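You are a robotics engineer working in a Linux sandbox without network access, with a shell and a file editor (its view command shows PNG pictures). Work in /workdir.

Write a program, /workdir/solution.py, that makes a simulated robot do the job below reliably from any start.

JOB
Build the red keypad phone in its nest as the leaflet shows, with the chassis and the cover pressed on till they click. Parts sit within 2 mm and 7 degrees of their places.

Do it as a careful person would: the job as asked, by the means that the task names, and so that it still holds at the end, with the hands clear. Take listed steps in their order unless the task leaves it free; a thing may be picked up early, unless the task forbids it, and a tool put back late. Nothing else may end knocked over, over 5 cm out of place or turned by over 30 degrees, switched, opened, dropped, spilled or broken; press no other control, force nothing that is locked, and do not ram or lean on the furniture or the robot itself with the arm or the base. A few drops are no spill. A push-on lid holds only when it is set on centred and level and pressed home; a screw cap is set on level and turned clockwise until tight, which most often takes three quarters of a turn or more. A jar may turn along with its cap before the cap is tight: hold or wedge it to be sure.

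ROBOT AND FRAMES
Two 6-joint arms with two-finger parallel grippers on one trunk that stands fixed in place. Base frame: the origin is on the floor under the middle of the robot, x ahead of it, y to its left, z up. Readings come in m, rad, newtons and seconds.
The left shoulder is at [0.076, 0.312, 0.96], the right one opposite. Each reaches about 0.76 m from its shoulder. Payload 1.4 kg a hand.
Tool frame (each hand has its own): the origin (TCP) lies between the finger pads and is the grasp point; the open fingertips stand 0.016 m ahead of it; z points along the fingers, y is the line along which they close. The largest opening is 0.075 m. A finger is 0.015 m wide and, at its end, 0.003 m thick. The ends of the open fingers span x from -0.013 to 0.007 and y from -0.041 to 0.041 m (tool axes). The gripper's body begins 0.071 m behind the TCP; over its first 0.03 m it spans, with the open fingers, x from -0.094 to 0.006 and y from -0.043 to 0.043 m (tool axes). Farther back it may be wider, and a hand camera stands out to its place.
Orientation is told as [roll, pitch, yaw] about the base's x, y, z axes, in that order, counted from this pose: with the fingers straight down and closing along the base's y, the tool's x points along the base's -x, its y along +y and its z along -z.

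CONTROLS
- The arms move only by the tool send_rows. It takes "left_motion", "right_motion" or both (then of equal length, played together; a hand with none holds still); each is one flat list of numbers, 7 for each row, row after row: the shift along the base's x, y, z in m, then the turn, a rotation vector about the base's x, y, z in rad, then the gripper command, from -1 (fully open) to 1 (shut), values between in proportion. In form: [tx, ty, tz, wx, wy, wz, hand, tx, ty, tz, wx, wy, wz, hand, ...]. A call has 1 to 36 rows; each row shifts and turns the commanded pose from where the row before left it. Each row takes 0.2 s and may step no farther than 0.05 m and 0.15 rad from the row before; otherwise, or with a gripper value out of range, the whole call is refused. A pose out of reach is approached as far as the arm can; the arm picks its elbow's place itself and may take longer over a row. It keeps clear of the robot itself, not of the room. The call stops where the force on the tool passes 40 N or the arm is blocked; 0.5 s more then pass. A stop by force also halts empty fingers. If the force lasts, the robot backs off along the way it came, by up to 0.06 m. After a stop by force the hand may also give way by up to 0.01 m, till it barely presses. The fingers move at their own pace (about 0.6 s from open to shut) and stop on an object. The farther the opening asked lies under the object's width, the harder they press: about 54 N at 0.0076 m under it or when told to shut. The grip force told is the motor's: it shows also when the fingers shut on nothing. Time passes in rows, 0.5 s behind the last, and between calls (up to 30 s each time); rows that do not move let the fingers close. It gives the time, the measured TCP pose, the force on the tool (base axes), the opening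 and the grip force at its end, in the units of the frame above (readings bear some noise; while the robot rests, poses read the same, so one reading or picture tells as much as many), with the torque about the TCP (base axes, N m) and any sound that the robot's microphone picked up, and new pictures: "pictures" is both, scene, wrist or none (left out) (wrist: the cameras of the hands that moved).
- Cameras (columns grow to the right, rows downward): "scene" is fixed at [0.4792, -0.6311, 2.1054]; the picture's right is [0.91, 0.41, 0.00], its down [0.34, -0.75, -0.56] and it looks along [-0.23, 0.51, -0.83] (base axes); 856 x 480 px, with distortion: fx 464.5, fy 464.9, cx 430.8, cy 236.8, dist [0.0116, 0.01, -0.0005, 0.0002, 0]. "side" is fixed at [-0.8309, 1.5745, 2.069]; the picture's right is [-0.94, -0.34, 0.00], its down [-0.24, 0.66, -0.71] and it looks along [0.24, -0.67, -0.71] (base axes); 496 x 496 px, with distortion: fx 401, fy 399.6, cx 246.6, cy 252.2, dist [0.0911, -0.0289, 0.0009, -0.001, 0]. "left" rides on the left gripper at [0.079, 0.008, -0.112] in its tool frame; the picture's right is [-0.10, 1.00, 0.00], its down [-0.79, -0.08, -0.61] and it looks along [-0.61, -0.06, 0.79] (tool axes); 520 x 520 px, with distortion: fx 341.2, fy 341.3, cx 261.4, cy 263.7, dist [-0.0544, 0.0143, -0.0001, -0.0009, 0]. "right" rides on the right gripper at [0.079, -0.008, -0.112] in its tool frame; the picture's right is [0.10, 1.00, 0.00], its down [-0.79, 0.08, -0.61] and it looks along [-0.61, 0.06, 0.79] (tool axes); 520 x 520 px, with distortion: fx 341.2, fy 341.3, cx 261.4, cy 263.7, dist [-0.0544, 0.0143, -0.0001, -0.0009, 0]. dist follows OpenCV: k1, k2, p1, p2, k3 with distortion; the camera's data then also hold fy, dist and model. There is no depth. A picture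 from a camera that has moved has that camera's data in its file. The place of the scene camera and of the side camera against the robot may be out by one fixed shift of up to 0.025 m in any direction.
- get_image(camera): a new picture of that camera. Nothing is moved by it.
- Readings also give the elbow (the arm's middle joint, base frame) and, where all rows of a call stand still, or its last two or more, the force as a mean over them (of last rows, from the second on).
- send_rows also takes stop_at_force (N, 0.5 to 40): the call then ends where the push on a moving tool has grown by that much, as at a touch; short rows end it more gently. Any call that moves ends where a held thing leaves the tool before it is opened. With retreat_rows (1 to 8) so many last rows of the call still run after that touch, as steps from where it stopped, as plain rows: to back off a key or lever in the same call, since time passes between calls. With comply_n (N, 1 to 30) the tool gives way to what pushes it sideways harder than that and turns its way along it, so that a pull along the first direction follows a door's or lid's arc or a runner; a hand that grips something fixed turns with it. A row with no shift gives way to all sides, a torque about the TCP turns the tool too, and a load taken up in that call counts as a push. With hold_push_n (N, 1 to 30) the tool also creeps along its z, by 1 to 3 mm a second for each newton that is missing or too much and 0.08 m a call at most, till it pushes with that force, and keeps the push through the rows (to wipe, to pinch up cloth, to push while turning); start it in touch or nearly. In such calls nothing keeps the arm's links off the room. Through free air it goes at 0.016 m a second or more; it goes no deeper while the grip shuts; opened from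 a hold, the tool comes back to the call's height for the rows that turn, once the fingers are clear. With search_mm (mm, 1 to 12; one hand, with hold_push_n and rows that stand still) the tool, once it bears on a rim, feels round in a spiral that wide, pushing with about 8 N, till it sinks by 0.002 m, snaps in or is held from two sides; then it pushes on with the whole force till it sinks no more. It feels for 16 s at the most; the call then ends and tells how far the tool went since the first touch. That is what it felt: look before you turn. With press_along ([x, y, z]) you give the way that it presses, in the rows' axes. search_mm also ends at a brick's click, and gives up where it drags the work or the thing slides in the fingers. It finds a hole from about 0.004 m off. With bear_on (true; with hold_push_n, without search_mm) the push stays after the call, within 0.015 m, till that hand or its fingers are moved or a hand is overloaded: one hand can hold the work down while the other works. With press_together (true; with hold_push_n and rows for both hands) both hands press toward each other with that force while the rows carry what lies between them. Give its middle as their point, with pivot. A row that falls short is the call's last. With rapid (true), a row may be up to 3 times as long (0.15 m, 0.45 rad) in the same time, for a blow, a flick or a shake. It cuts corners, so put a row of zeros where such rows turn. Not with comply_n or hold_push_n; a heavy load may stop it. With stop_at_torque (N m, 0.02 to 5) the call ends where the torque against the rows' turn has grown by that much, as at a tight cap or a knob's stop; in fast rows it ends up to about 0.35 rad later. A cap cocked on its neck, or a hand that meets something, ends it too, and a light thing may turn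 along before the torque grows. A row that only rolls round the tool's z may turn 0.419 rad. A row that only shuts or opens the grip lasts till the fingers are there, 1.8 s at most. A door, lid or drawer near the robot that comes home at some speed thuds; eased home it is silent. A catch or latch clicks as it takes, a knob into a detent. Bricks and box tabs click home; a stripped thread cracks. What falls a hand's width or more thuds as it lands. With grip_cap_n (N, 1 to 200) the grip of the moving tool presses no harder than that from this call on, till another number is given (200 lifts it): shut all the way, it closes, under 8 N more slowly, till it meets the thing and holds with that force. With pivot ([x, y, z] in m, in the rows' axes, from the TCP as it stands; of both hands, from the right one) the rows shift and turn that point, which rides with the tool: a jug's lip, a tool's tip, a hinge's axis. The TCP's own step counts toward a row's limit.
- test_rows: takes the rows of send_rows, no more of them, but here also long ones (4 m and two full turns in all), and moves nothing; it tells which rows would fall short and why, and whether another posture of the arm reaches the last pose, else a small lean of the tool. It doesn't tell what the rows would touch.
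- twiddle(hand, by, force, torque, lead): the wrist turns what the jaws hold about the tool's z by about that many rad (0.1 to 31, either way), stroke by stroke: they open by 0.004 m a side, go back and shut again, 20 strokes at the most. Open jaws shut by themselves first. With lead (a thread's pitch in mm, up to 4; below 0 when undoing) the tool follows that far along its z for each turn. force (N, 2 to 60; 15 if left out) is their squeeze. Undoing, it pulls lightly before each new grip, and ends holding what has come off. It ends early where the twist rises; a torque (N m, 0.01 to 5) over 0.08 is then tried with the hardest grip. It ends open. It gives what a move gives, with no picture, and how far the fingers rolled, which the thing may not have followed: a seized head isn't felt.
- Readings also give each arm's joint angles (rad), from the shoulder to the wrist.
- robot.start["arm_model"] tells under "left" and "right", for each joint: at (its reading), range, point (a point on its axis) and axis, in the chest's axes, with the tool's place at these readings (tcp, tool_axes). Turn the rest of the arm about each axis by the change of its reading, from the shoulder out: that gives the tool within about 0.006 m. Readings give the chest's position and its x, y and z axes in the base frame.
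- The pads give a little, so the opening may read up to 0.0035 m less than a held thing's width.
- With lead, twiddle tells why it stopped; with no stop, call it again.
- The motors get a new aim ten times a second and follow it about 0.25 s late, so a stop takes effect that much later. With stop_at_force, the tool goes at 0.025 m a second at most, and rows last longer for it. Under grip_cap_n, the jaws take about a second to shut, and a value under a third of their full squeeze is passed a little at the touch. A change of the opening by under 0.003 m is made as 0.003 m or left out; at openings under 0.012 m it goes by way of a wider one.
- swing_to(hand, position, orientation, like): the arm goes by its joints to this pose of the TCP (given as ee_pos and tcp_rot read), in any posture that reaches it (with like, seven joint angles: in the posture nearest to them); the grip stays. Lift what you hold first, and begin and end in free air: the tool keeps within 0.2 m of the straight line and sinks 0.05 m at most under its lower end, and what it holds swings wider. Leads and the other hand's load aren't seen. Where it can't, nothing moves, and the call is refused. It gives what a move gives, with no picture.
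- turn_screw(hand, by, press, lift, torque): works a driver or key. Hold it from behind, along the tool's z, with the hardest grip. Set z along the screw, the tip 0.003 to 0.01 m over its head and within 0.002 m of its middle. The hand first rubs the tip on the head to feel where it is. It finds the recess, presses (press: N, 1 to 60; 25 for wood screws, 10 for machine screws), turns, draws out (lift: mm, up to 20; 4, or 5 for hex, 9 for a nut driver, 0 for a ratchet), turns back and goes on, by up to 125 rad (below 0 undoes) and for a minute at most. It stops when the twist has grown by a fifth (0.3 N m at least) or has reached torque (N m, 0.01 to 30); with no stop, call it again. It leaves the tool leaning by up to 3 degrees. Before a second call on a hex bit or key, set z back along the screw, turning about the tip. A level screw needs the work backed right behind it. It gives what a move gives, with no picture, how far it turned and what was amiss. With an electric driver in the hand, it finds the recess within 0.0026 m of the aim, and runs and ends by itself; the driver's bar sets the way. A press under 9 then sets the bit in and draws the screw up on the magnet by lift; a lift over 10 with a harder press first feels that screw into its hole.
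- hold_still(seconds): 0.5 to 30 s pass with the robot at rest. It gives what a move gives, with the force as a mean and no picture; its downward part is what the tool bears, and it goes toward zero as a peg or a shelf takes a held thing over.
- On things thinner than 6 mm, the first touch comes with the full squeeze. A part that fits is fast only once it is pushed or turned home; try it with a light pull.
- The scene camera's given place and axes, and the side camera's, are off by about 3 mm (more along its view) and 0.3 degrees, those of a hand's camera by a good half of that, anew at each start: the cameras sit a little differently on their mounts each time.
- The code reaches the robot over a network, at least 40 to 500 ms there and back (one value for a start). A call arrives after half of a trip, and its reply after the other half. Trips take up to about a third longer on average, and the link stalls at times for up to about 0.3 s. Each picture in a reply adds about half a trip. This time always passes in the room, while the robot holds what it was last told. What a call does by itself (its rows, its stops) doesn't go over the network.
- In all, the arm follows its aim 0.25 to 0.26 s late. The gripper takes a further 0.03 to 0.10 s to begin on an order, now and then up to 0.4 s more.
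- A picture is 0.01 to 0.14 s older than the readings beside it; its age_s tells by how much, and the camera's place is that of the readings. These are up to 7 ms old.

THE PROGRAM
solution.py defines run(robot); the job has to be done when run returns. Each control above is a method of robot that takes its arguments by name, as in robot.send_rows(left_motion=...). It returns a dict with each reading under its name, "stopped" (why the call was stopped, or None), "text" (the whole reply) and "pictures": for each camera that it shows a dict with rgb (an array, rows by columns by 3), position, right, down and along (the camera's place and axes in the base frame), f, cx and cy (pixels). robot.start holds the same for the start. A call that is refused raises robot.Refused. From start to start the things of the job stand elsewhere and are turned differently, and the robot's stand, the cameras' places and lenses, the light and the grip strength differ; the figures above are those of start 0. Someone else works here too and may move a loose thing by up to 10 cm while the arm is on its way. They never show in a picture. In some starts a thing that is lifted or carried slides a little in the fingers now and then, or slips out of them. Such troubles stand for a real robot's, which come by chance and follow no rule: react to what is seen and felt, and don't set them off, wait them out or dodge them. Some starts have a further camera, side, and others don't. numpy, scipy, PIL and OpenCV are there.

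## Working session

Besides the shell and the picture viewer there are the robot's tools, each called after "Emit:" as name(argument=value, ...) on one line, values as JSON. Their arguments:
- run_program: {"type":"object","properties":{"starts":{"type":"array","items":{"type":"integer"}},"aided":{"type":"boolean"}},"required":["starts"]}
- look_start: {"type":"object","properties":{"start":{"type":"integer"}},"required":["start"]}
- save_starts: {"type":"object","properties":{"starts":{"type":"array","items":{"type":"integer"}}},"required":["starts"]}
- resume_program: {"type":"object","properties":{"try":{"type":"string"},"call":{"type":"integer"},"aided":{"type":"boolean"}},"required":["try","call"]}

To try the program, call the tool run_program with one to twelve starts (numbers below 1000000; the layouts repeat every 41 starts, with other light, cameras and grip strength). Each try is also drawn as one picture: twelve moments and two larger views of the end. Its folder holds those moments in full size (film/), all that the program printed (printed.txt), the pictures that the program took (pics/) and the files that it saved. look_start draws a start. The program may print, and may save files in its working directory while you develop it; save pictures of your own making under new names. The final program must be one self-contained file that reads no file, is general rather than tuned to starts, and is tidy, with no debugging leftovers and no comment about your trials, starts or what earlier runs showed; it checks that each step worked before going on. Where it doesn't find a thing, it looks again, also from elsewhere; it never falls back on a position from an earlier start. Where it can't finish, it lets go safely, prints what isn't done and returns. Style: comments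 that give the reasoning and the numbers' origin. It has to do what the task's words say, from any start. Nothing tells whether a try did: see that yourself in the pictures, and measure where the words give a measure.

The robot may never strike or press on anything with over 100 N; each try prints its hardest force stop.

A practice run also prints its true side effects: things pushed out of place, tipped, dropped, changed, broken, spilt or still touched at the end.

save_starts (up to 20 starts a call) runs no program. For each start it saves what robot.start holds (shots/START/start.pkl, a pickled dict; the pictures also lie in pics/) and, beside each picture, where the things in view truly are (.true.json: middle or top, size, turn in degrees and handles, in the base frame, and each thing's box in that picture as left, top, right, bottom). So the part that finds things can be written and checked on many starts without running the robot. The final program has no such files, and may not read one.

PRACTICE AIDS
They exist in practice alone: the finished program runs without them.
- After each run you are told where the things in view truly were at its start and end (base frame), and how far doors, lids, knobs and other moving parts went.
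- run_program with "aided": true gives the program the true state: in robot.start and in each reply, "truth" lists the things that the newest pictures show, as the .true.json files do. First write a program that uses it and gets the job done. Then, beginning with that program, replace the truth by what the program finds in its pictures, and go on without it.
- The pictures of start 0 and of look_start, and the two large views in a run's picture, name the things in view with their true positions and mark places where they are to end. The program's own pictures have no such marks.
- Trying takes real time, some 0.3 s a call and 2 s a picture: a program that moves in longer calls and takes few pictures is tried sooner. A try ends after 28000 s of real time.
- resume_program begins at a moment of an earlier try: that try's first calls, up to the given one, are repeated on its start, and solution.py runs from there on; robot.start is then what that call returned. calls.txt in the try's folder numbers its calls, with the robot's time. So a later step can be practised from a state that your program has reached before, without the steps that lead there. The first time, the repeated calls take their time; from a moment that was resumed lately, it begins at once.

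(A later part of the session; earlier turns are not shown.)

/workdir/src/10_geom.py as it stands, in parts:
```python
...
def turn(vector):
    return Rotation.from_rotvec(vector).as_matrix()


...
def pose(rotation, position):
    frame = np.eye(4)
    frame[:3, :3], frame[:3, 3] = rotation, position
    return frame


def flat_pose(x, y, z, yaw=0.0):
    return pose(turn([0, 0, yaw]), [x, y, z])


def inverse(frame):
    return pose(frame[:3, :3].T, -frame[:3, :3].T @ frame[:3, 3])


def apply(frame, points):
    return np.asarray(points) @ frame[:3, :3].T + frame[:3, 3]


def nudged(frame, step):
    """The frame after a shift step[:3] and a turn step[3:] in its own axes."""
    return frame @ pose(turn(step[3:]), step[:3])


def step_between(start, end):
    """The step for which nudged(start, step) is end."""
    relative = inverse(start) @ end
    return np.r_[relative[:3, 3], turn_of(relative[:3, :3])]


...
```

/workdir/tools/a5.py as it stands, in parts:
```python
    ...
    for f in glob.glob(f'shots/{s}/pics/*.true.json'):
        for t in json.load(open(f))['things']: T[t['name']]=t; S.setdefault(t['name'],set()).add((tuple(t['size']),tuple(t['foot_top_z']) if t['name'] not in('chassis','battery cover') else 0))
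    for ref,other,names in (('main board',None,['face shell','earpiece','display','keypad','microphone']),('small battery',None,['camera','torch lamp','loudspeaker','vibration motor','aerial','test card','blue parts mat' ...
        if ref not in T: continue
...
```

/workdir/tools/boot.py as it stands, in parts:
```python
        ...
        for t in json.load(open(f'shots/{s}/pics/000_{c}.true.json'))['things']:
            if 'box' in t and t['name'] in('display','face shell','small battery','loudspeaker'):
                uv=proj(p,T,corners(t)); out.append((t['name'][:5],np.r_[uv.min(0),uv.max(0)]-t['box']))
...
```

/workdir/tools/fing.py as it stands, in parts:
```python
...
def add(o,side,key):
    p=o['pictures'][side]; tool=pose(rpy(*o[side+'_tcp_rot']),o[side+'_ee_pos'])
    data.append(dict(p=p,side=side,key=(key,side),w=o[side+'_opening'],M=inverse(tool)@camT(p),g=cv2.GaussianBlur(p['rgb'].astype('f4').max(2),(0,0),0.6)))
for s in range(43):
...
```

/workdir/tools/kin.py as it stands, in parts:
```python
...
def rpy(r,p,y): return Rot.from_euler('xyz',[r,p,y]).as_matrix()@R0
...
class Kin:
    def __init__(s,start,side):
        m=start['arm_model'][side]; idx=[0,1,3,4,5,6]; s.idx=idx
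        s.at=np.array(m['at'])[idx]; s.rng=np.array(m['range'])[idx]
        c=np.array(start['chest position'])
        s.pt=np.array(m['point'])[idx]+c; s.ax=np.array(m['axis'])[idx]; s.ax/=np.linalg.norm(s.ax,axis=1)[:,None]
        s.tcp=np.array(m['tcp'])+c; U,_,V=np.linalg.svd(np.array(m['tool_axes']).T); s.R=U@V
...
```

View /workdir/view/p.png

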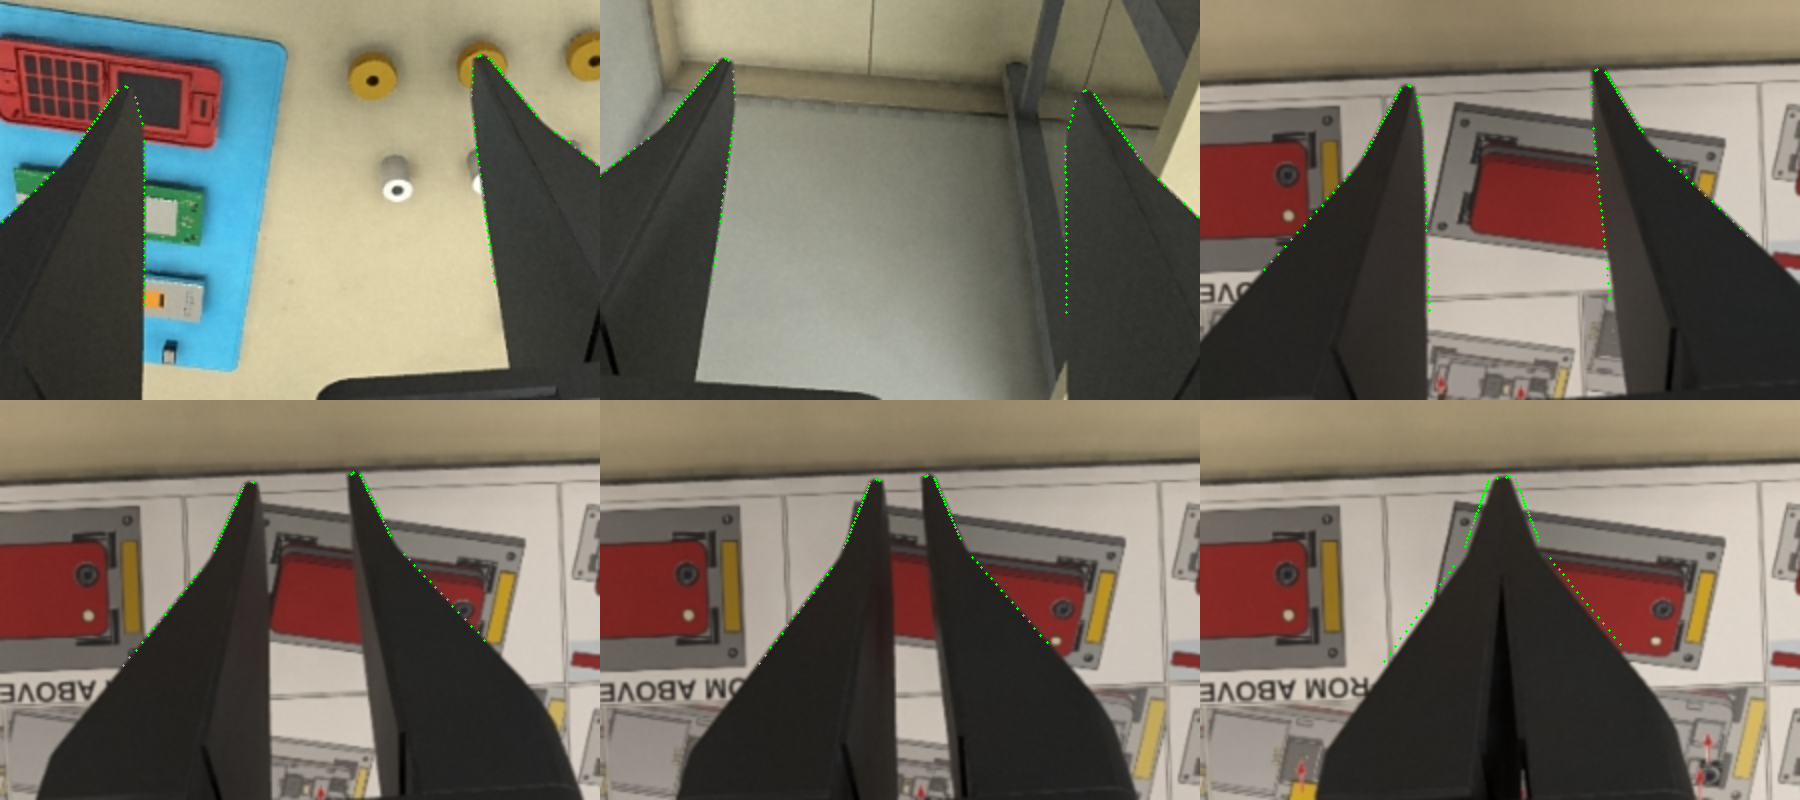

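```bash
cd /workdir; cat > src/30_vision.py <<'E'

# ------------------------------------------------------------------ seeing

class Thing:
    """A rigid thing: its shape, and its place in the frame of its host.

    The host is what carries it (a mat, the nest, the chassis, a hand), or
    None for what lies on the bench. doubt holds the standard deviations of
    that place: three shifts and three turns in the thing's own axes.
    """

    def __init__(self, name, shape, place, doubt, host=None):
        self.name, self.shape = name, shape
        self.put(place, doubt, host)

    def put(self, place, doubt, host=None):
        self.place, self.host = place, host
        self.doubt = np.array(doubt, float) * [MM, MM, MM, DEG, DEG, DEG]

    def chain(self):
        return [self] + (self.host.chain() if self.host else [])

    @property
    def frame(self):
        return self.host.frame @ self.place if self.host else self.place


class View:
    """One picture of a hand's camera; the camera is a Thing riding on the hand."""

    def __init__(self, picture, camera, opening):
        self.camera, self.opening = camera, opening
        self.rgb = picture['rgb']
        self.size = np.array(self.rgb.shape[1::-1])
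        self.focal = np.array([picture['f'], picture.get('fy', picture['f'])])
        self.centre = np.array([picture['cx'], picture['cy']])
        self.dist = np.array(picture.get('dist', np.zeros(5)), float)
        self.smooth = cv2.GaussianBlur(self.rgb.astype(np.float32), (0, 0), 0.6)
        self.free = self.free_of_hand()

    def pixels(self, points):
        """Where points, given in the camera's axes, show in the picture."""
        depth = np.maximum(points[..., 2], 1e-3)
        x, y = np.clip(points[..., 0] / depth, -2, 2), np.clip(points[..., 1] / depth, -2, 2)
        k1, k2, p1, p2, k3 = self.dist
        r2 = x * x + y * y
        gain = 1 + r2 * (k1 + r2 * (k2 + r2 * k3))
        bent = np.stack([x * gain + 2 * p1 * x * y + p2 * (r2 + 2 * x * x),
                         y * gain + p1 * (r2 + 2 * y * y) + 2 * p2 * x * y], -1)
        return bent * self.focal + self.centre

    def project(self, points):
        return self.pixels(apply(inverse(self.camera.frame), points))

    def free_of_hand(self, margin=3):
        """Mask of the pixels that neither fingers nor gripper body hide."""
        hidden = np.zeros(self.rgb.shape[:2], np.uint8)
        for side in (-1, 1):
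            for piece in FINGER_PIECES:
                corners = finger_points(piece, side, self.opening)
                outline = self.pixels(apply(inverse(self.camera.place), corners))
                cv2.fillConvexPoly(hidden, cv2.convexHull(np.round(outline).astype(np.int32)), 1)
        hidden[int(self.centre[1] + BODY_BELOW * self.focal[1]):] = 1
        hidden[[0, -1]] = hidden[:, [0, -1]] = 1
        return cv2.dilate(hidden, np.ones((2 * margin + 1,) * 2, np.uint8)) == 0

    def shows(self, pixels):
        index = np.clip(np.round(pixels), 0, self.size - 1).astype(int)
        return self.free[index[..., 1], index[..., 0]]

    def colours(self, pixels):
        grid = pixels.astype(np.float32)
        return cv2.remap(self.smooth, grid[..., 0], grid[..., 1], cv2.INTER_CUBIC,
                         borderMode=cv2.BORDER_REPLICATE)


def cast(things, origin, rays):
    """Trace rays through the things' blocks: (length, colour, thing index) of the first hits."""
    length = np.where(rays[:, 2] < 0, (BENCH_Z - origin[2]) / np.minimum(rays[:, 2], -1e-6), 1e3)
    colour = np.tile(np.array(BENCH, float), (len(rays), 1))
    owner = np.full(len(rays), -1)
    for number, thing in enumerate(things):
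        shape, back = thing.shape, inverse(thing.frame)
        start = apply(back, origin)
        local = rays @ back[:3, :3].T
        rate = 1 / np.where(np.abs(local) < 1e-9, 1e-9, local)
        a, b = (shape.low.min(0) - start) * rate, (shape.high.max(0) - start) * rate
        near = np.nonzero(np.minimum(a, b).max(1) <= np.maximum(a, b).min(1))[0]
        if not len(near):
            continue
        a, b = (shape.low - start) * rate[near, None], (shape.high - start) * rate[near, None]
        entries = np.minimum(a, b)
        entry, leave = entries.max(2), np.maximum(a, b).min(2)
        # A rounded corner is missed by a ray that is outside it both on entering and on leaving.
        inside = np.zeros(entry.shape, bool)
        for way in (entry, leave):
            spot = start[:2] + way[..., None] * local[near, None, :2]
            beyond = np.maximum(np.abs(spot - shape.middle) - shape.straight, 0)
            inside |= np.hypot(beyond[..., 0], beyond[..., 1]) <= shape.radius + 1e-7
        entry = np.where((entry <= leave) & (entry > 0) & inside, entry, np.inf)
        block, rows = entry.argmin(1), np.arange(len(near))
        first = entry[rows, block] < length[near]
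        rows, block, near = rows[first], block[first], near[first]
        on_top = entries[rows, block].argmax(1) == 2
        length[near], owner[near] = entry[rows, block], number
        colour[near] = shape.colour[block] * np.where(on_top, 1, SIDE_SHADE)[:, None]
    return length, colour, owner


class Edges:
    """The points of the things' edges that a view should show, with the colour step at each."""

    def __init__(self, view, things, tracked=None):
        self.view, self.things = view, things
        camera = view.camera.frame
        found = []
        for number, thing in enumerate(things):
            if tracked is not None and thing not in tracked:
                continue
            shape, to_camera = thing.shape, inverse(camera) @ thing.frame
            points = apply(to_camera, shape.points)
            pixels = view.pixels(points)
            along = view.pixels(apply(to_camera, shape.points + shape.along * shape.spacing[:, None])) - pixels
            spacing = np.linalg.norm(along, axis=1) + 1e-9
            # About one point in 3.5 px: closer ones would only repeat each other.
            keep = (points[:, 2] > 0.03) & view.shows(pixels) & (shape.lot < spacing / 3.5)
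            normal = along[keep, ::-1] / spacing[keep, None] * [-1, 1]
            found.append((np.full(keep.sum(), number), np.nonzero(keep)[0], points[keep], normal))
        owner, index, points, normal = (np.concatenate(column) for column in zip(*found))
        across = np.array([-2.2, -0.7, 0.7, 2.2])
        rays = np.repeat((points / points[:, 2:])[:, None], 4, 1)
        rays[..., :2] += normal[:, None] * across[:, None] / view.focal
        depth, colour, hit = cast(things, camera[:3, 3], rays.reshape(-1, 3) @ camera[:3, :3].T)
        depth, colour, hit = depth.reshape(-1, 4), colour.reshape(-1, 4, 3), hit.reshape(-1, 4)
        step = colour[:, 2] - colour[:, 1]
        strength = np.linalg.norm(step, axis=1)
        seen = (hit[:, 1:3] == owner[:, None]).any(1) & (depth[:, 1:3].min(1) > points[:, 2] - 1.5 * MM)
        # A second edge right beside this one would pull it off its place.
        beside = np.linalg.norm(colour[:, [0, 3]] - colour[:, [1, 2]], axis=2).max(1)
        keep = seen & (strength > 45) & (beside < 0.6 * strength)
        self.owner, self.index, self.normal = owner[keep], index[keep], normal[keep]
        self.step = step[keep] / strength[keep, None]
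        self.trust = np.minimum(strength[keep] / 120, 1) / (1 + 3 * beside[keep] / strength[keep])
        self.local = np.zeros((len(self.owner), 3))
        for number in np.unique(self.owner):
            mine = self.owner == number
            self.local[mine] = things[number].shape.points[self.index[mine]]
            self.trust[mine] *= things[number].shape.trust[self.index[mine]]

    def in_camera(self):
        points, back = np.zeros_like(self.local), inverse(self.view.camera.frame)
        for number in np.unique(self.owner):
            mine = self.owner == number
            points[mine] = apply(back @ self.things[number].frame, self.local[mine])
        return points

    def search(self, reach):
        """Find each edge in the picture, up to reach pixels to either side."""
        pixels = self.view.pixels(self.in_camera())
        across = np.arange(-reach - 1, reach + 1.01, 0.5)
        line = pixels[:, None] + self.normal[:, None] * across[:, None]
        sideways = (self.normal[:, ::-1] * [1, -1])[:, None]
        profile = sum(self.view.colours(line + sideways * shift) for shift in (-1, 0, 1)) / 3
        slope = profile[:, 2:] - profile[:, :-2]
        size = np.linalg.norm(slope, axis=2) + 1e-6
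        match = (slope * self.step[:, None]).sum(2) / size
        score = size * np.clip(0.3 + match, 0, 1)
        middle = score[:, 1:-1]
        peaks = (middle >= score[:, :-2]) & (middle > score[:, 2:]) & self.view.shows(line[:, 2:-2])
        ranked = np.sqrt(middle) * peaks * np.exp(-0.5 * (across[2:-2] / reach) ** 2)
        best, rows = ranked.argmax(1) + 1, np.arange(len(pixels))
        before, peak, after = score[rows, best - 1], score[rows, best], score[rows, best + 1]
        fine = np.clip(0.25 * (before - after) / np.minimum(before - 2 * peak + after, -1e-6), -0.5, 0.5)
        self.found = pixels + self.normal * (across[best + 1] + fine)[:, None]
        self.weight = self.trust * (ranked.max(1) > 0) * np.clip((peak - 4) / 16, 0, 1)

    def misses(self):
        return ((self.view.pixels(self.in_camera()) - self.found) * self.normal).sum(1)

    def slopes(self, free):
        """How each miss changes with a step of each of the free things."""
        camera, points = self.view.camera, self.in_camera()
        push = np.c_[self.normal * self.view.focal, np.zeros(len(points))] / points[:, 2:]
        push[:, 2] = -(push[:, :2] * points[:, :2]).sum(1) / points[:, 2]
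        columns = []
        for thing in free:
            moved = np.array([thing in other.chain() for other in self.things], float)[self.owner]
            moved -= thing in camera.chain()
            to_thing = inverse(thing.frame) @ camera.frame
            local_push = push @ to_thing[:3, :3].T * moved[:, None]
            columns += [local_push, np.cross(apply(to_thing, points), local_push)]
        return np.hstack(columns)

    def agreement(self, thing=None, within=1.0):
        """(share, number) of the expected edge points that the picture has where they should be."""
        mine = np.ones(len(self.owner), bool) if thing is None else self.owner == self.things.index(thing)
        good = (np.abs(self.misses()) < within) & (self.weight > 0.25 * self.trust) & mine
        return self.trust[good].sum() / max(self.trust[mine].sum(), 1e-6), int(good.sum())


def fit(view, things, free, reaches=(6, 3, 2), priors=None, tracked=None):
    """Move the free things, within their doubt, till the edges lie on those of the picture."""
    priors = priors or [thing.place for thing in free]
    firmness = np.concatenate([1 / np.maximum(thing.doubt, 1e-7) ** 2 for thing in free])
    for number, reach in enumerate(reaches):
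        if number == 0 or reaches[number - 1] > 3:
            edges = Edges(view, things, tracked)
        if len(edges.owner) < 8:
            return None
        edges.search(reach)
        for scale in (reach / 2, reach / 3, reach / 4):
            misses, slopes = edges.misses(), edges.slopes(free)
            # Neighbouring points err together, so each counts as if it were good to a pixel only.
            weight = edges.weight / (1 + (misses / scale) ** 2) ** 2 / max(1, reach / 3) ** 2
            off = np.concatenate([step_between(prior, thing.place) for prior, thing in zip(priors, free)])
            normal = slopes.T @ (slopes * weight[:, None]) + np.diag(firmness)
            steps = -np.linalg.solve(normal, slopes.T @ (weight * misses) + firmness * off)
            for thing, step in zip(free, steps.reshape(-1, 6)):
                thing.place = nudged(thing.place, step)
    edges.spread = np.linalg.inv(normal)
    return edges


def camera_turns(view, things, span, tracked=None, count=3):
    """The turns of the camera, up to span about each axis, that best lay the edges on the picture."""
    edges = Edges(view, things, tracked)
    if len(edges.owner) < 8:
        return []
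    pick = np.argsort(-edges.trust * (1 + np.cos(np.arange(len(edges.trust)) * 2.4)))[:220]
    blurred = cv2.GaussianBlur(view.smooth, (0, 0), 2.5)
    slope = np.dstack([cv2.Sobel(blurred, -1, 1, 0), cv2.Sobel(blurred, -1, 0, 1)]) / 8
    slope *= view.free[..., None] / (np.linalg.norm(slope, axis=2, keepdims=True) + 3)
    wanted = (edges.normal[pick, :, None] * edges.step[pick, None]).reshape(-1, 6).astype(np.float32)
    points = edges.in_camera()[pick].astype(np.float32)
    # 0.8 degrees are 5 px, the width of the blurred edges; a roll moves them half as far.
    tilts, rolls = (np.arange(-round(span / step), round(span / step) + 1) * step
                    for step in (0.8 * DEG, 1.6 * DEG))
    turns = np.stack(np.meshgrid(tilts, tilts, rolls), -1).reshape(-1, 3)
    scores = []
    for batch in np.array_split(turns, len(rolls)):
        index = view.pixels(points @ turn(batch).astype(np.float32))
        index = np.clip(np.round(index), 0, view.size - 1).astype(int)
        scores.append(np.maximum(np.einsum('tpc,pc->tp', slope[index[..., 1], index[..., 0]], wanted), 0).sum(1))
    scores, best = np.concatenate(scores), []
    while len(best) < count and scores.max() > 0:
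        best.append(turns[scores.argmax()])
        scores[np.linalg.norm((turns - best[-1]) * [1, 1, 0.5], axis=1) < 1.7 * DEG] = 0
    return best
E
cat > src/20_shapes.py <<'E'

# ------------------------------------------------------------------ shapes

BENCH_Z = 0.740
BENCH, BLUE, RISER = (195, 180, 145), (75, 170, 210), (45, 115, 145)
RED, BLACK, STEEL, GREY = (185, 55, 50), (40, 40, 42), (195, 192, 185), (140, 142, 150)
YELLOW, ORANGE, WHITE, GREEN = (235, 195, 55), (230, 135, 45), (228, 228, 218), (45, 125, 65)
SIDE_SHADE = 0.6


def block(x0, x1, y0, y1, z0, z1, colour, radius=0.0, trust=1.0):
    return dict(low=(x0, y0, z0), high=(x1, y1, z1), colour=colour, radius=radius, trust=trust)


def slab(length, width, z0, z1, colour, radius=0.0, trust=1.0, at=(0, 0)):
    x, y = at
    return block(x - length / 2, x + length / 2, y - width / 2, y + width / 2, z0, z1, colour, radius, trust)


def patch(x0, x1, y0, y1, z, colour, radius=0.0, trust=1.0):
    return block(x0, x1, y0, y1, z, z + 0.02, colour, radius, trust)


def disc(x, y, radius, z, colour, trust=1.0):
    return patch(x - radius, x + radius, y - radius, y + radius, z, colour, radius, trust)


class Shape:
    """Upright blocks with rounded corners, and points along their upper and lower rims."""

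    def __init__(self, *blocks):
        self.low, self.high, self.radius = (np.array([b[key] for b in blocks], float) * MM
                                            for key in ('low', 'high', 'radius'))
        self.colour = np.array([b['colour'] for b in blocks], float)
        self.middle = (self.low + self.high)[:, :2] / 2
        self.straight = (self.high - self.low)[:, :2] / 2 - self.radius[:, None]
        self.size = self.high.max(0) - self.low.min(0)
        rows = []
        for number, entry in enumerate(blocks):
            low, high = self.low[number, 2], self.high[number, 2]
            # A lower rim lies in its own shadow and is the less sure one.
            rims = [(high, 1.0)] + [(low, 0.4)] * int(high - low > 0.6 * MM)
            for height, trust in rims * (entry['trust'] > 0):
                for spot, along, spacing in self.rim(number):
                    rows.append([*spot, height, *along, 0, spacing, trust * entry['trust'], number])
        rows = np.array(rows)
        self.points, self.along, self.spacing, self.trust = rows[:, :3], rows[:, 3:6], rows[:, 6], rows[:, 7]
        self.block = rows[:, 8].astype(int)
        self.lot = (np.arange(len(rows)) * 0.618034) % 1

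    def rim(self, number):
        middle, straight, radius = self.middle[number], self.straight[number], self.radius[number]
        spacing = np.clip((straight.max() + radius) / 12, 1 * MM, 4 * MM)
        for quarter in range(4):
            out = np.round([np.cos(quarter * np.pi / 2), np.sin(quarter * np.pi / 2)])
            along = np.array([-out[1], out[0]])
            half = straight @ np.abs(along) - (0.6 * MM if radius == 0 else 0)
            count = int(2 * half / spacing + 0.7)
            for share in (np.arange(count) + 0.5) / max(count, 1):
                yield middle + out * (straight + radius) + along * half * (2 * share - 1), along, spacing
            count = int(radius * np.pi / 2 / spacing + 0.3)
            for angle in (np.arange(count) + 0.5) / max(count, 1) * np.pi / 2:
                ray = out * np.cos(angle) + along * np.sin(angle)
                yield middle + (out + along) * straight + ray * radius, (-ray[1], ray[0]), spacing


FINGER_PIECES = [
    [(5.4, 0, 15.1), (-6.3, 0, 15.1), (6.3, 2.5, 15.6), (-6.3, 2.5, 15.1), (6.4, 7.4, -12.2), (6.4, 0, -12.2),
     (-26.2, 0, -12.2)],
    [(6.4, 7.4, -12.2), (6.4, 0, -12.2), (-26.2, 0, -12.2), (6.8, 25.5, -57), (6.8, 0, -57), (-58, 0, -57)]]
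BODY_BELOW = 0.29


def finger_points(points, side, opening):
    points = np.array(points, float) * MM
    points[:, 1] = side * (points[:, 1] + opening / 2)
    return points

E
cat > src/25_models.py <<'E'

def mat(*risers):
    return Shape(slab(190, 300, 0, 3, BLUE, 8))

def brackets():
    for x in (-1, 1):
        for y in (-1, 1):
            yield slab(22, 4, 10, 14, BLACK, at=(x * 56, y * 30))
            yield slab(4, 17, 10, 14, BLACK, at=(x * 65, y * 19.5))

SHAPES = {
    'left mat': mat(), 'right mat': mat(),
    'nest': Shape(slab(164, 92, 0, 10, (150, 150, 150)), patch(-79, -70, -28, 28, 10, YELLOW), *brackets()),
    'face shell': Shape(slab(124, 54, 0, 6, RED, 8)),
    'main board': Shape(slab(116, 47, 0, 1, GREEN)),
    'display': Shape(slab(42, 40, 0, 5, STEEL)),
    'keypad': Shape(slab(44, 42, 0, 5, WHITE)),
    'earpiece': Shape(slab(10, 18, 0, 5, BLACK)),
    'microphone': Shape(slab(9, 13, 0, 5, ORANGE)),
    'chassis': Shape(slab(124, 54, 0, 9, GREY, 8)),
    'battery cover': Shape(slab(124, 54, 0, 9, RED, 8)),
    'small battery': Shape(slab(38, 44, 0, 6, BLACK)),
    'aerial': Shape(slab(7, 30, 0, 6, ORANGE)),
    'loudspeaker': Shape(slab(15, 24, 0, 6, (40, 70, 150))),
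    'camera': Shape(slab(13, 13, 0, 6, BLACK)),
    'torch lamp': Shape(slab(11, 9, 0, 6, WHITE)),
    'vibration motor': Shape(slab(9, 16, 0, 6, (180, 140, 50))),
    'test card': Shape(slab(15, 25, 0, 1, YELLOW)),
}
KITS = {'left mat': {'face shell': (0, -109), 'main board': (0, -23), 'display': (-42, 55), 'keypad': (42, 55),
                     'earpiece': (-42, 121), 'microphone': (42, 121)},
        'right mat': {'small battery': (-56, 52), 'aerial': (6, 52), 'loudspeaker': (58, 52), 'camera': (-66, 120),
                      'torch lamp': (-22, 120), 'vibration motor': (22, 120), 'test card': (66, 120)}}
E
cat > tools/dev.py <<'E'
import pickle,sys,glob,json,time; sys.path.insert(0,'/workdir/tools')
for f in ('10_geom','20_shapes','25_models','30_vision'): exec(compile(open(f'/workdir/src/{f}.py').read(),f,'exec'))
from kin import rpy,Kin
np.set_printoptions(precision=2,suppress=True,linewidth=200)
def camT(p):
    U,_,V=np.linalg.svd(np.c_[p['right'],p['down'],p['along']]); return pose(U@V,p['position'])
def toolT(o,side): return pose(rpy(*o[side+'_tcp_rot']),o[side+'_ee_pos'])
def truths(s):
    T={}
    for f in glob.glob(f'/workdir/shots/{s}/pics/*.true.json'):
        for t in json.load(open(f))['things']: T[t['name']]=t
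    return T
def world(s,nest=None):
    T=truths(s%41); W={}
    for m,ref in(('left mat','main board'),('right mat','small battery')):
        a=T[ref]['yaw']*DEG; F=flat_pose(*T[ref]['centre'][:2],BENCH_Z,a)@flat_pose(*(-np.array(KITS[m][ref])*MM),0)
        W[m]=Thing(m,SHAPES[m],F,[1,1,0,0,0,.5])
        for n,at in KITS[m].items(): W[n]=Thing(n,SHAPES[n],flat_pose(at[0]*MM,at[1]*MM,10*MM),[.3,.3,0,0,0,.3],W[m])
    for n in('chassis','battery cover'):
        t=T[n]; W[n]=Thing(n,SHAPES[n],flat_pose(*t['centre'][:2],t['foot_top_z'][0],t['yaw']*DEG),[1,1,0,0,0,1])
    if nest: W['nest']=Thing('nest',SHAPES['nest'],flat_pose(nest[0],nest[1],BENCH_Z,nest[2]*DEG),[5,5,0,0,0,3])
    return W
_V,_ME=pickle.load(open('/workdir/tools/fing.pkl','rb'))
_M={'left':np.array([[-0.09719, -0.78696, -0.6093, 0.07879], [0.99526, -0.07671, -0.05967, 0.00776], [0.00022, -0.61222, 0.79069, -0.11195], [0.0, 0.0, 0.0, 1.0]]),
 'right':np.array([[0.09792, -0.78703, -0.6091, 0.07898], [0.99519, 0.07762, 0.05969, -0.00755], [0.0003, -0.61201, 0.79085, -0.11305], [0.0, 0.0, 0.0, 1.0]])}
for m in _M.values(): U,_,V=np.linalg.svd(m[:3,:3]); m[:3,:3]=U@V
def mkview(o,side,s):
    hand=Thing('hand',None,toolT(o,side),[8,8,8,5,5,5]); cam=Thing('cam',None,nudged(_M[side],_ME[(s,side)]),[0]*6,hand)
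    v=View(o['pictures'][side],cam,o[side+'_opening']); v.hand=hand; v.read=toolT(o,side); v.o=o; v.side=side; return v
def acquire(v,things,span=8*DEG,tracked=None):
    h=v.hand; p0=h.place; best=None; M=v.camera.place
    for w in camera_turns(v,things,span,tracked):
        h.place=p0@M@pose(turn(w),[0,0,0])@inverse(M)
        e=fit(v,things,[h],(10,7,4,3,2),[p0],tracked)
        if e is not None and (best is None or e.agreement()[1]>best[0]): best=(e.agreement()[1],h.place,e)
    if best is None: h.place=p0; return None
    h.place=best[1]; return best[2]
def draw(v,e,sc=2,crop=None):
    im=cv2.resize(v.rgb[...,::-1],None,fx=sc,fy=sc,interpolation=cv2.INTER_CUBIC)
    m=cv2.resize(v.free.astype('u1'),None,fx=sc,fy=sc,interpolation=cv2.INTER_NEAREST)
    cv2.drawContours(im,cv2.findContours(m,cv2.RETR_LIST,cv2.CHAIN_APPROX_NONE)[0],-1,(255,0,255),1)
    if e is not None:
        u=v.pixels(e.in_camera()); r=e.misses()
        for a,b,w,t in zip(u,r,e.weight,e.trust):
            c=(0,255,0) if abs(b)<1 and w>.25*t else ((0,0,255) if w>.25*t else (255,255,0))
            cv2.circle(im,tuple((((a+.5)*sc-.5)*8).astype(int)),6+sc*2,c,-1,cv2.LINE_AA,3)
    if crop: im=im[crop[1]*sc:crop[3]*sc,crop[0]*sc:crop[2]*sc]
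    return np.ascontiguousarray(im[::-1,::-1])
def sheet(name,ims,n):
    ims=list(ims)
    while len(ims)%n: ims.append(ims[0]*0)
    cv2.imwrite('/workdir/view/'+name,np.vstack([np.hstack(ims[i:i+n]) for i in range(0,len(ims),n)]))
def ortho(v,F,z,xr,yr,res=0.125):
    xs=np.arange(-xr,xr+1e-6,res); ys=np.arange(yr,-yr-1e-6,-res)
    X=np.stack(np.broadcast_arrays(xs[None],ys[:,None],z),-1)*MM
    u=v.project(apply(F,X)).astype('f4')
    return cv2.remap(v.rgb,u[...,0],u[...,1],cv2.INTER_CUBIC),v.shows(u)
def ticks(im,xr,yr,res=0.125,step=10):
    im=np.ascontiguousarray(im[...,::-1])
    for x in range(-int(xr//step)*step,int(xr)+1,step):
        for y in range(-int(yr//step)*step,int(yr)+1,step):
            cv2.drawMarker(im,(int(round((x+xr)/res)),int(round((yr-y)/res))),(255,255,0),cv2.MARKER_CROSS,7)
        cv2.putText(im,str(x),(int((x+xr)/res)-8,12),0,.45,(255,0,255))
    for y in range(-int(yr//step)*step,int(yr)+1,step): cv2.putText(im,str(y),(0,int((yr-y)/res)+4),0,.45,(255,0,255))
    return im
E
cat > tools/b1.py <<'E'
from dev import *
l=pickle.load(open('runs/006_start4/log.pkl','rb')); P=[o for o in l if o['pictures']]
W=world(4,(0.368,0.012,-90)); th=list(W.values()); ims=[]
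for i in (0,3,7,10,20,52,54,61):
    o=P[i]; v=mkview(o,o['side'],4); t=time.time(); e=acquire(v,th); d=step_between(v.read,v.hand.place)
    print(i,o['tag'],e.agreement(),d[:3]*1000,d[3:]/DEG,round(time.time()-t,2)); ims.append(draw(v,e,1))
sheet('p.png',ims,4)
E
python3 tools/b1.py
```

```text
0 high (np.float64(0.7706851924374315), 521) [ 0.27 -2.48 -1.08] [-0.38 -3.08  1.22] 1.23
3 shell 0 -10 (np.float64(0.7473783050076804), 187) [-3.55 -0.78  1.34] [ 0.19 -2.66  1.28] 0.78
7 board 0 -10 (np.float64(0.8793224124874545), 237) [-2.03 -0.87  1.33] [-0.15 -3.2   1.09] 0.71
10 display 0 0 (np.float64(0.8065545649434007), 301) [ 0.46 -2.23 -0.88] [-0.83 -2.99  1.19] 0.72
20 nest 0 20 (np.float64(0.3782214292538785), 162) [-3.35 -3.18 -0.87] [ 1.35 -2.18  0.9 ] 0.76
52 high (np.float64(0.7295223875029672), 359) [ 2.18 -2.82 -0.67] [-1.19  2.41  0.76] 0.95
54 chassis 0 -10 (np.float64(0.5179915049973987), 82) [ 9.76 -3.88  1.6 ] [2.27 2.24 3.21] 0.54
61 aerial 0 0 (np.float64(0.8670080441079051), 274) [ 0.89 -4.7  -1.04] [-1.52  2.5   1.15] 0.72
```

View /workdir/view/p.png

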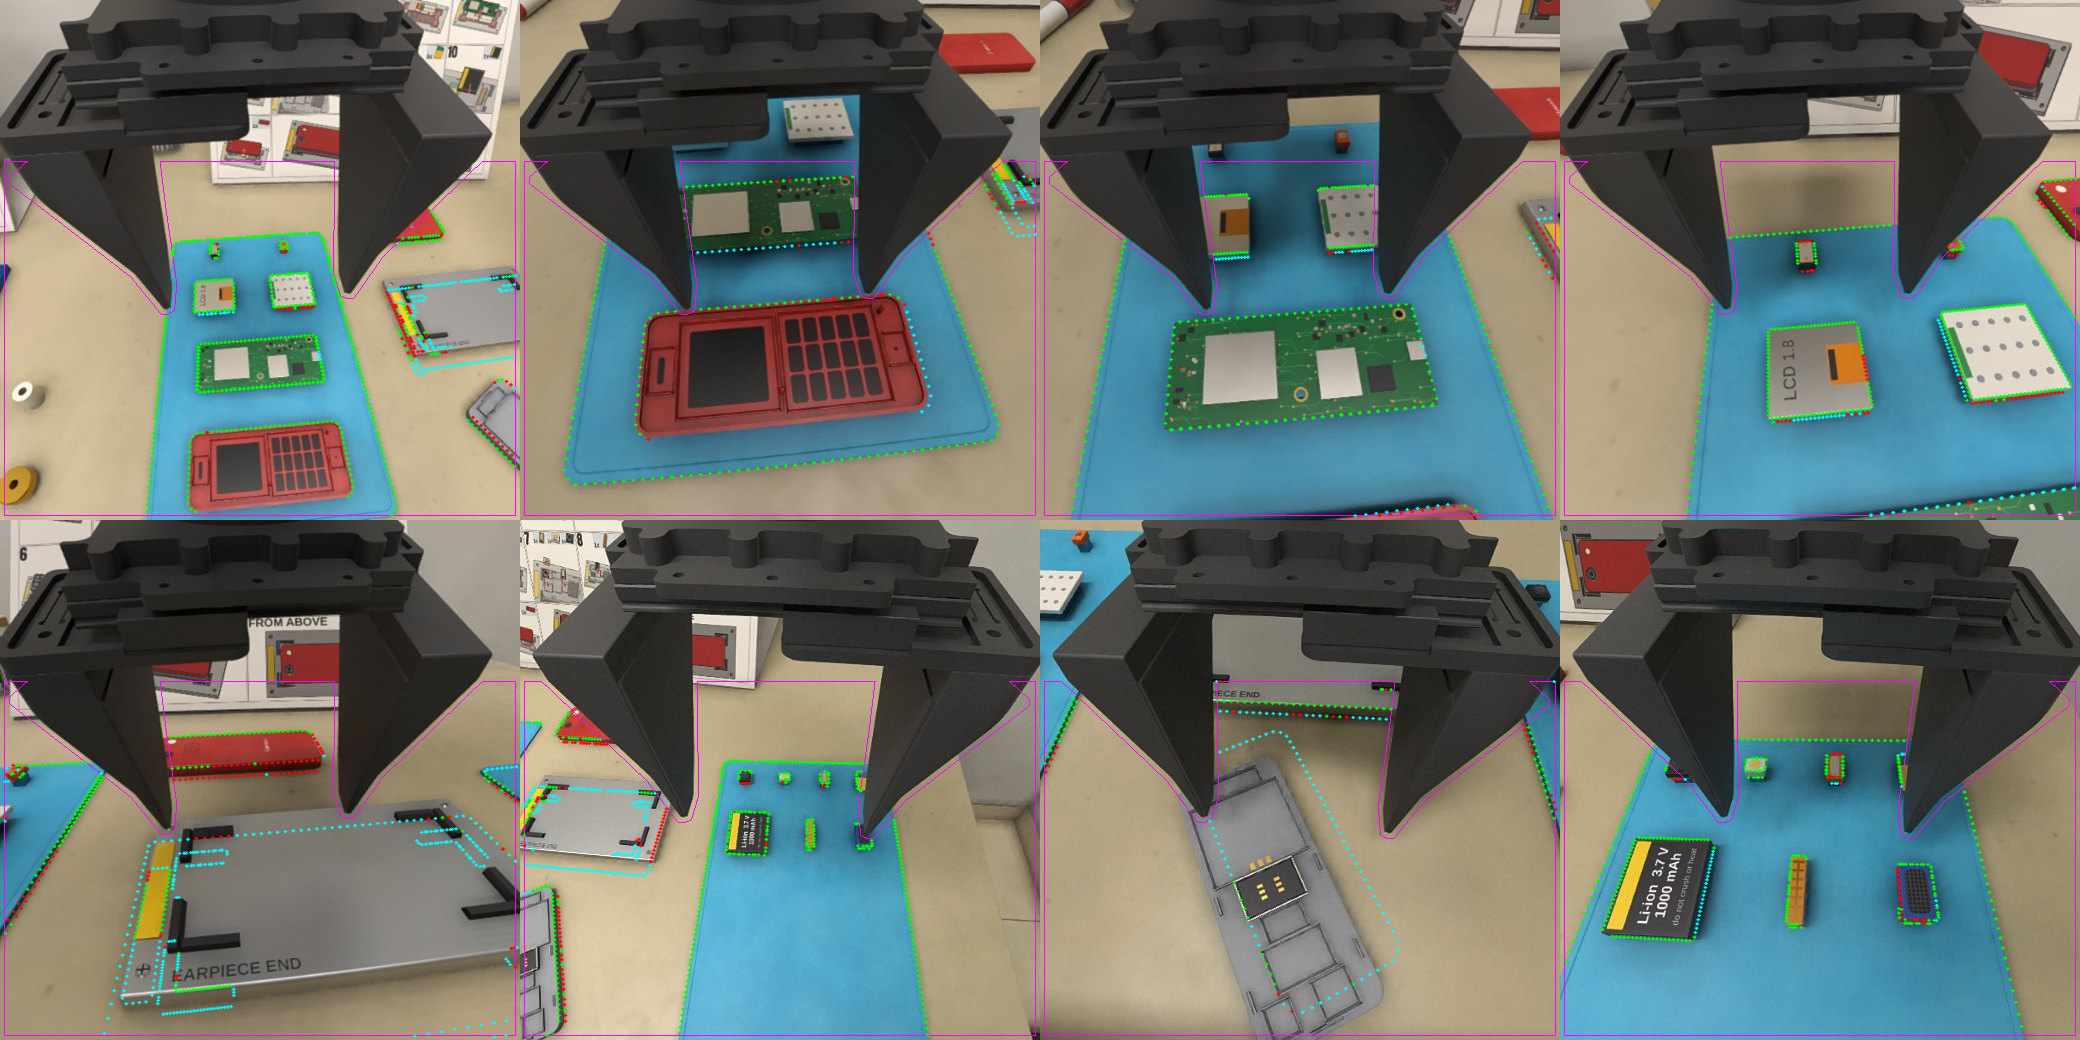

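```bash
cd /workdir; cat > tools/b2.py <<'E'
from dev import *
l=pickle.load(open('runs/006_start4/log.pkl','rb')); P=[o for o in l if o['pictures']]
W=world(4); th=list(W.values()); V={}
for i in list(range(0,15))+[52]+list(range(57,74)):
    o=P[i]; v=mkview(o,o['side'],4); e=acquire(v,th); d=step_between(v.read,v.hand.place); V[i]=v
    print(i,o['tag'],round(e.agreement()[0],2),d[:3]*1000,d[3:]/DEG)
def O(i,n,z,xr,yr,res=.14): return ticks(ortho(V[i],W[n].frame,z,xr,yr,res)[0],xr,yr,res)
sheet('p.png',[O(3,'face shell',2,66,30),O(1,'face shell',2,66,30),O(5,'face shell',2,66,30),O(7,'main board',1.2,66,30),O(10,'display',5,66,30),O(13,'keypad',5,66,30)],2)
F=flat_pose(0.378,0.012,BENCH_Z,-90*DEG)
sheet('q.png',[ticks(ortho(V[i],F,10,95,60,.25)[0],95,60,.25) for i in (0,52)],2)
E
python3 tools/b2.py
```

```text
0 high 0.94 [ 0.24 -2.19 -1.13] [-0.31 -3.07  1.24]
1 shell -90 -10 0.78 [-7.43  0.68 -0.38] [-2.97 -0.79  0.34]
2 shell -45 -10 0.79 [-4.87 -2.11 -0.09] [-1.84 -2.17  1.01]
3 shell 0 -10 0.8 [-3.26 -0.42  1.18] [ 0.46 -2.98  1.31]
4 shell 45 -10 0.78 [-0.58 -1.17  0.33] [ 1.04 -3.03  1.51]
5 shell 90 -10 0.72 [-0.33  0.31 -0.74] [ 2.51 -1.93  1.61]
6 board -90 -10 0.69 [-4.05  0.4  -2.76] [-2.62 -0.6   0.43]
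7 board 0 -10 0.92 [-2.04 -0.75  1.32] [-0.08 -3.19  1.11]
8 board 60 -10 0.85 [ 0.63  0.7  -0.16] [ 1.99 -2.32  1.8 ]
9 display -60 0 0.79 [-1.71 -0.29 -2.25] [-2.93 -1.4   0.73]
10 display 0 0 0.81 [ 0.46 -2.23 -0.88] [-0.83 -2.99  1.19]
11 display 60 0 0.76 [ 2.44  0.75 -4.3 ] [ 1.7  -1.56  1.07]
12 keypad -60 0 0.83 [-3.94 -2.53 -1.95] [-2.58 -1.28  1.01]
13 keypad 0 0 0.85 [ 0.47 -3.66 -0.25] [-0.21 -3.26  1.2 ]
14 keypad 60 0 0.74 [ 2.52 -0.34 -1.63] [ 2.6  -1.84  1.34]
52 high 0.94 [ 2.27 -2.59 -0.68] [-1.14  2.4   0.77]
57 battery -60 0 0.86 [-2.31 -2.   -0.54] [1.44 2.32 0.72]
58 battery 0 0 0.91 [-0.35 -6.85 -0.48] [-1.05  2.47  1.03]
59 battery 60 0 0.85 [ 7.22 -4.75  1.21] [-2.61  1.05  1.09]
60 aerial -60 0 0.86 [-0.15 -1.12 -1.09] [0.89 2.73 0.65]
61 aerial 0 0 0.87 [ 0.89 -4.7  -1.04] [-1.52  2.5   1.15]
62 aerial 60 0 0.82 [ 6.41 -2.56  1.1 ] [-2.86  0.6   1.09]
63 speaker -60 0 0.9 [ 0.02 -0.   -2.22] [0.4  2.71 0.99]
64 speaker 0 0 0.9 [ 0.6 -3.1 -1.3] [-1.88  1.96  1.11]
65 speaker 60 0 0.79 [ 4.17 -0.22  1.62] [-2.92 -0.01  0.89]
66 camera 0 10 0.83 [ 0.84 -8.53  0.47] [-0.86  2.98  0.81]
67 camera 45 10 0.78 [ 7.3  -6.53  0.49] [-2.3   1.48  1.17]
68 torch lamp 0 10 0.82 [ 1.84 -5.13  0.2 ] [-1.22  2.46  0.49]
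69 torch lamp 45 10 0.71 [ 6.22 -4.6   0.08] [-2.33  1.08  1.25]
70 vibration motor 0 10 0.83 [ 1.98 -3.54 -0.11] [-1.58  2.63  0.56]
71 vibration motor 45 10 0.71 [ 5.05 -2.42  0.46] [-2.42  1.02  1.1 ]
72 test card 0 10 0.86 [ 2.04 -1.86 -0.29] [-1.91  2.25  0.66]
73 test card 45 10 0.76 [ 5.27 -1.72  0.09] [-2.69  0.47  1.28]
```

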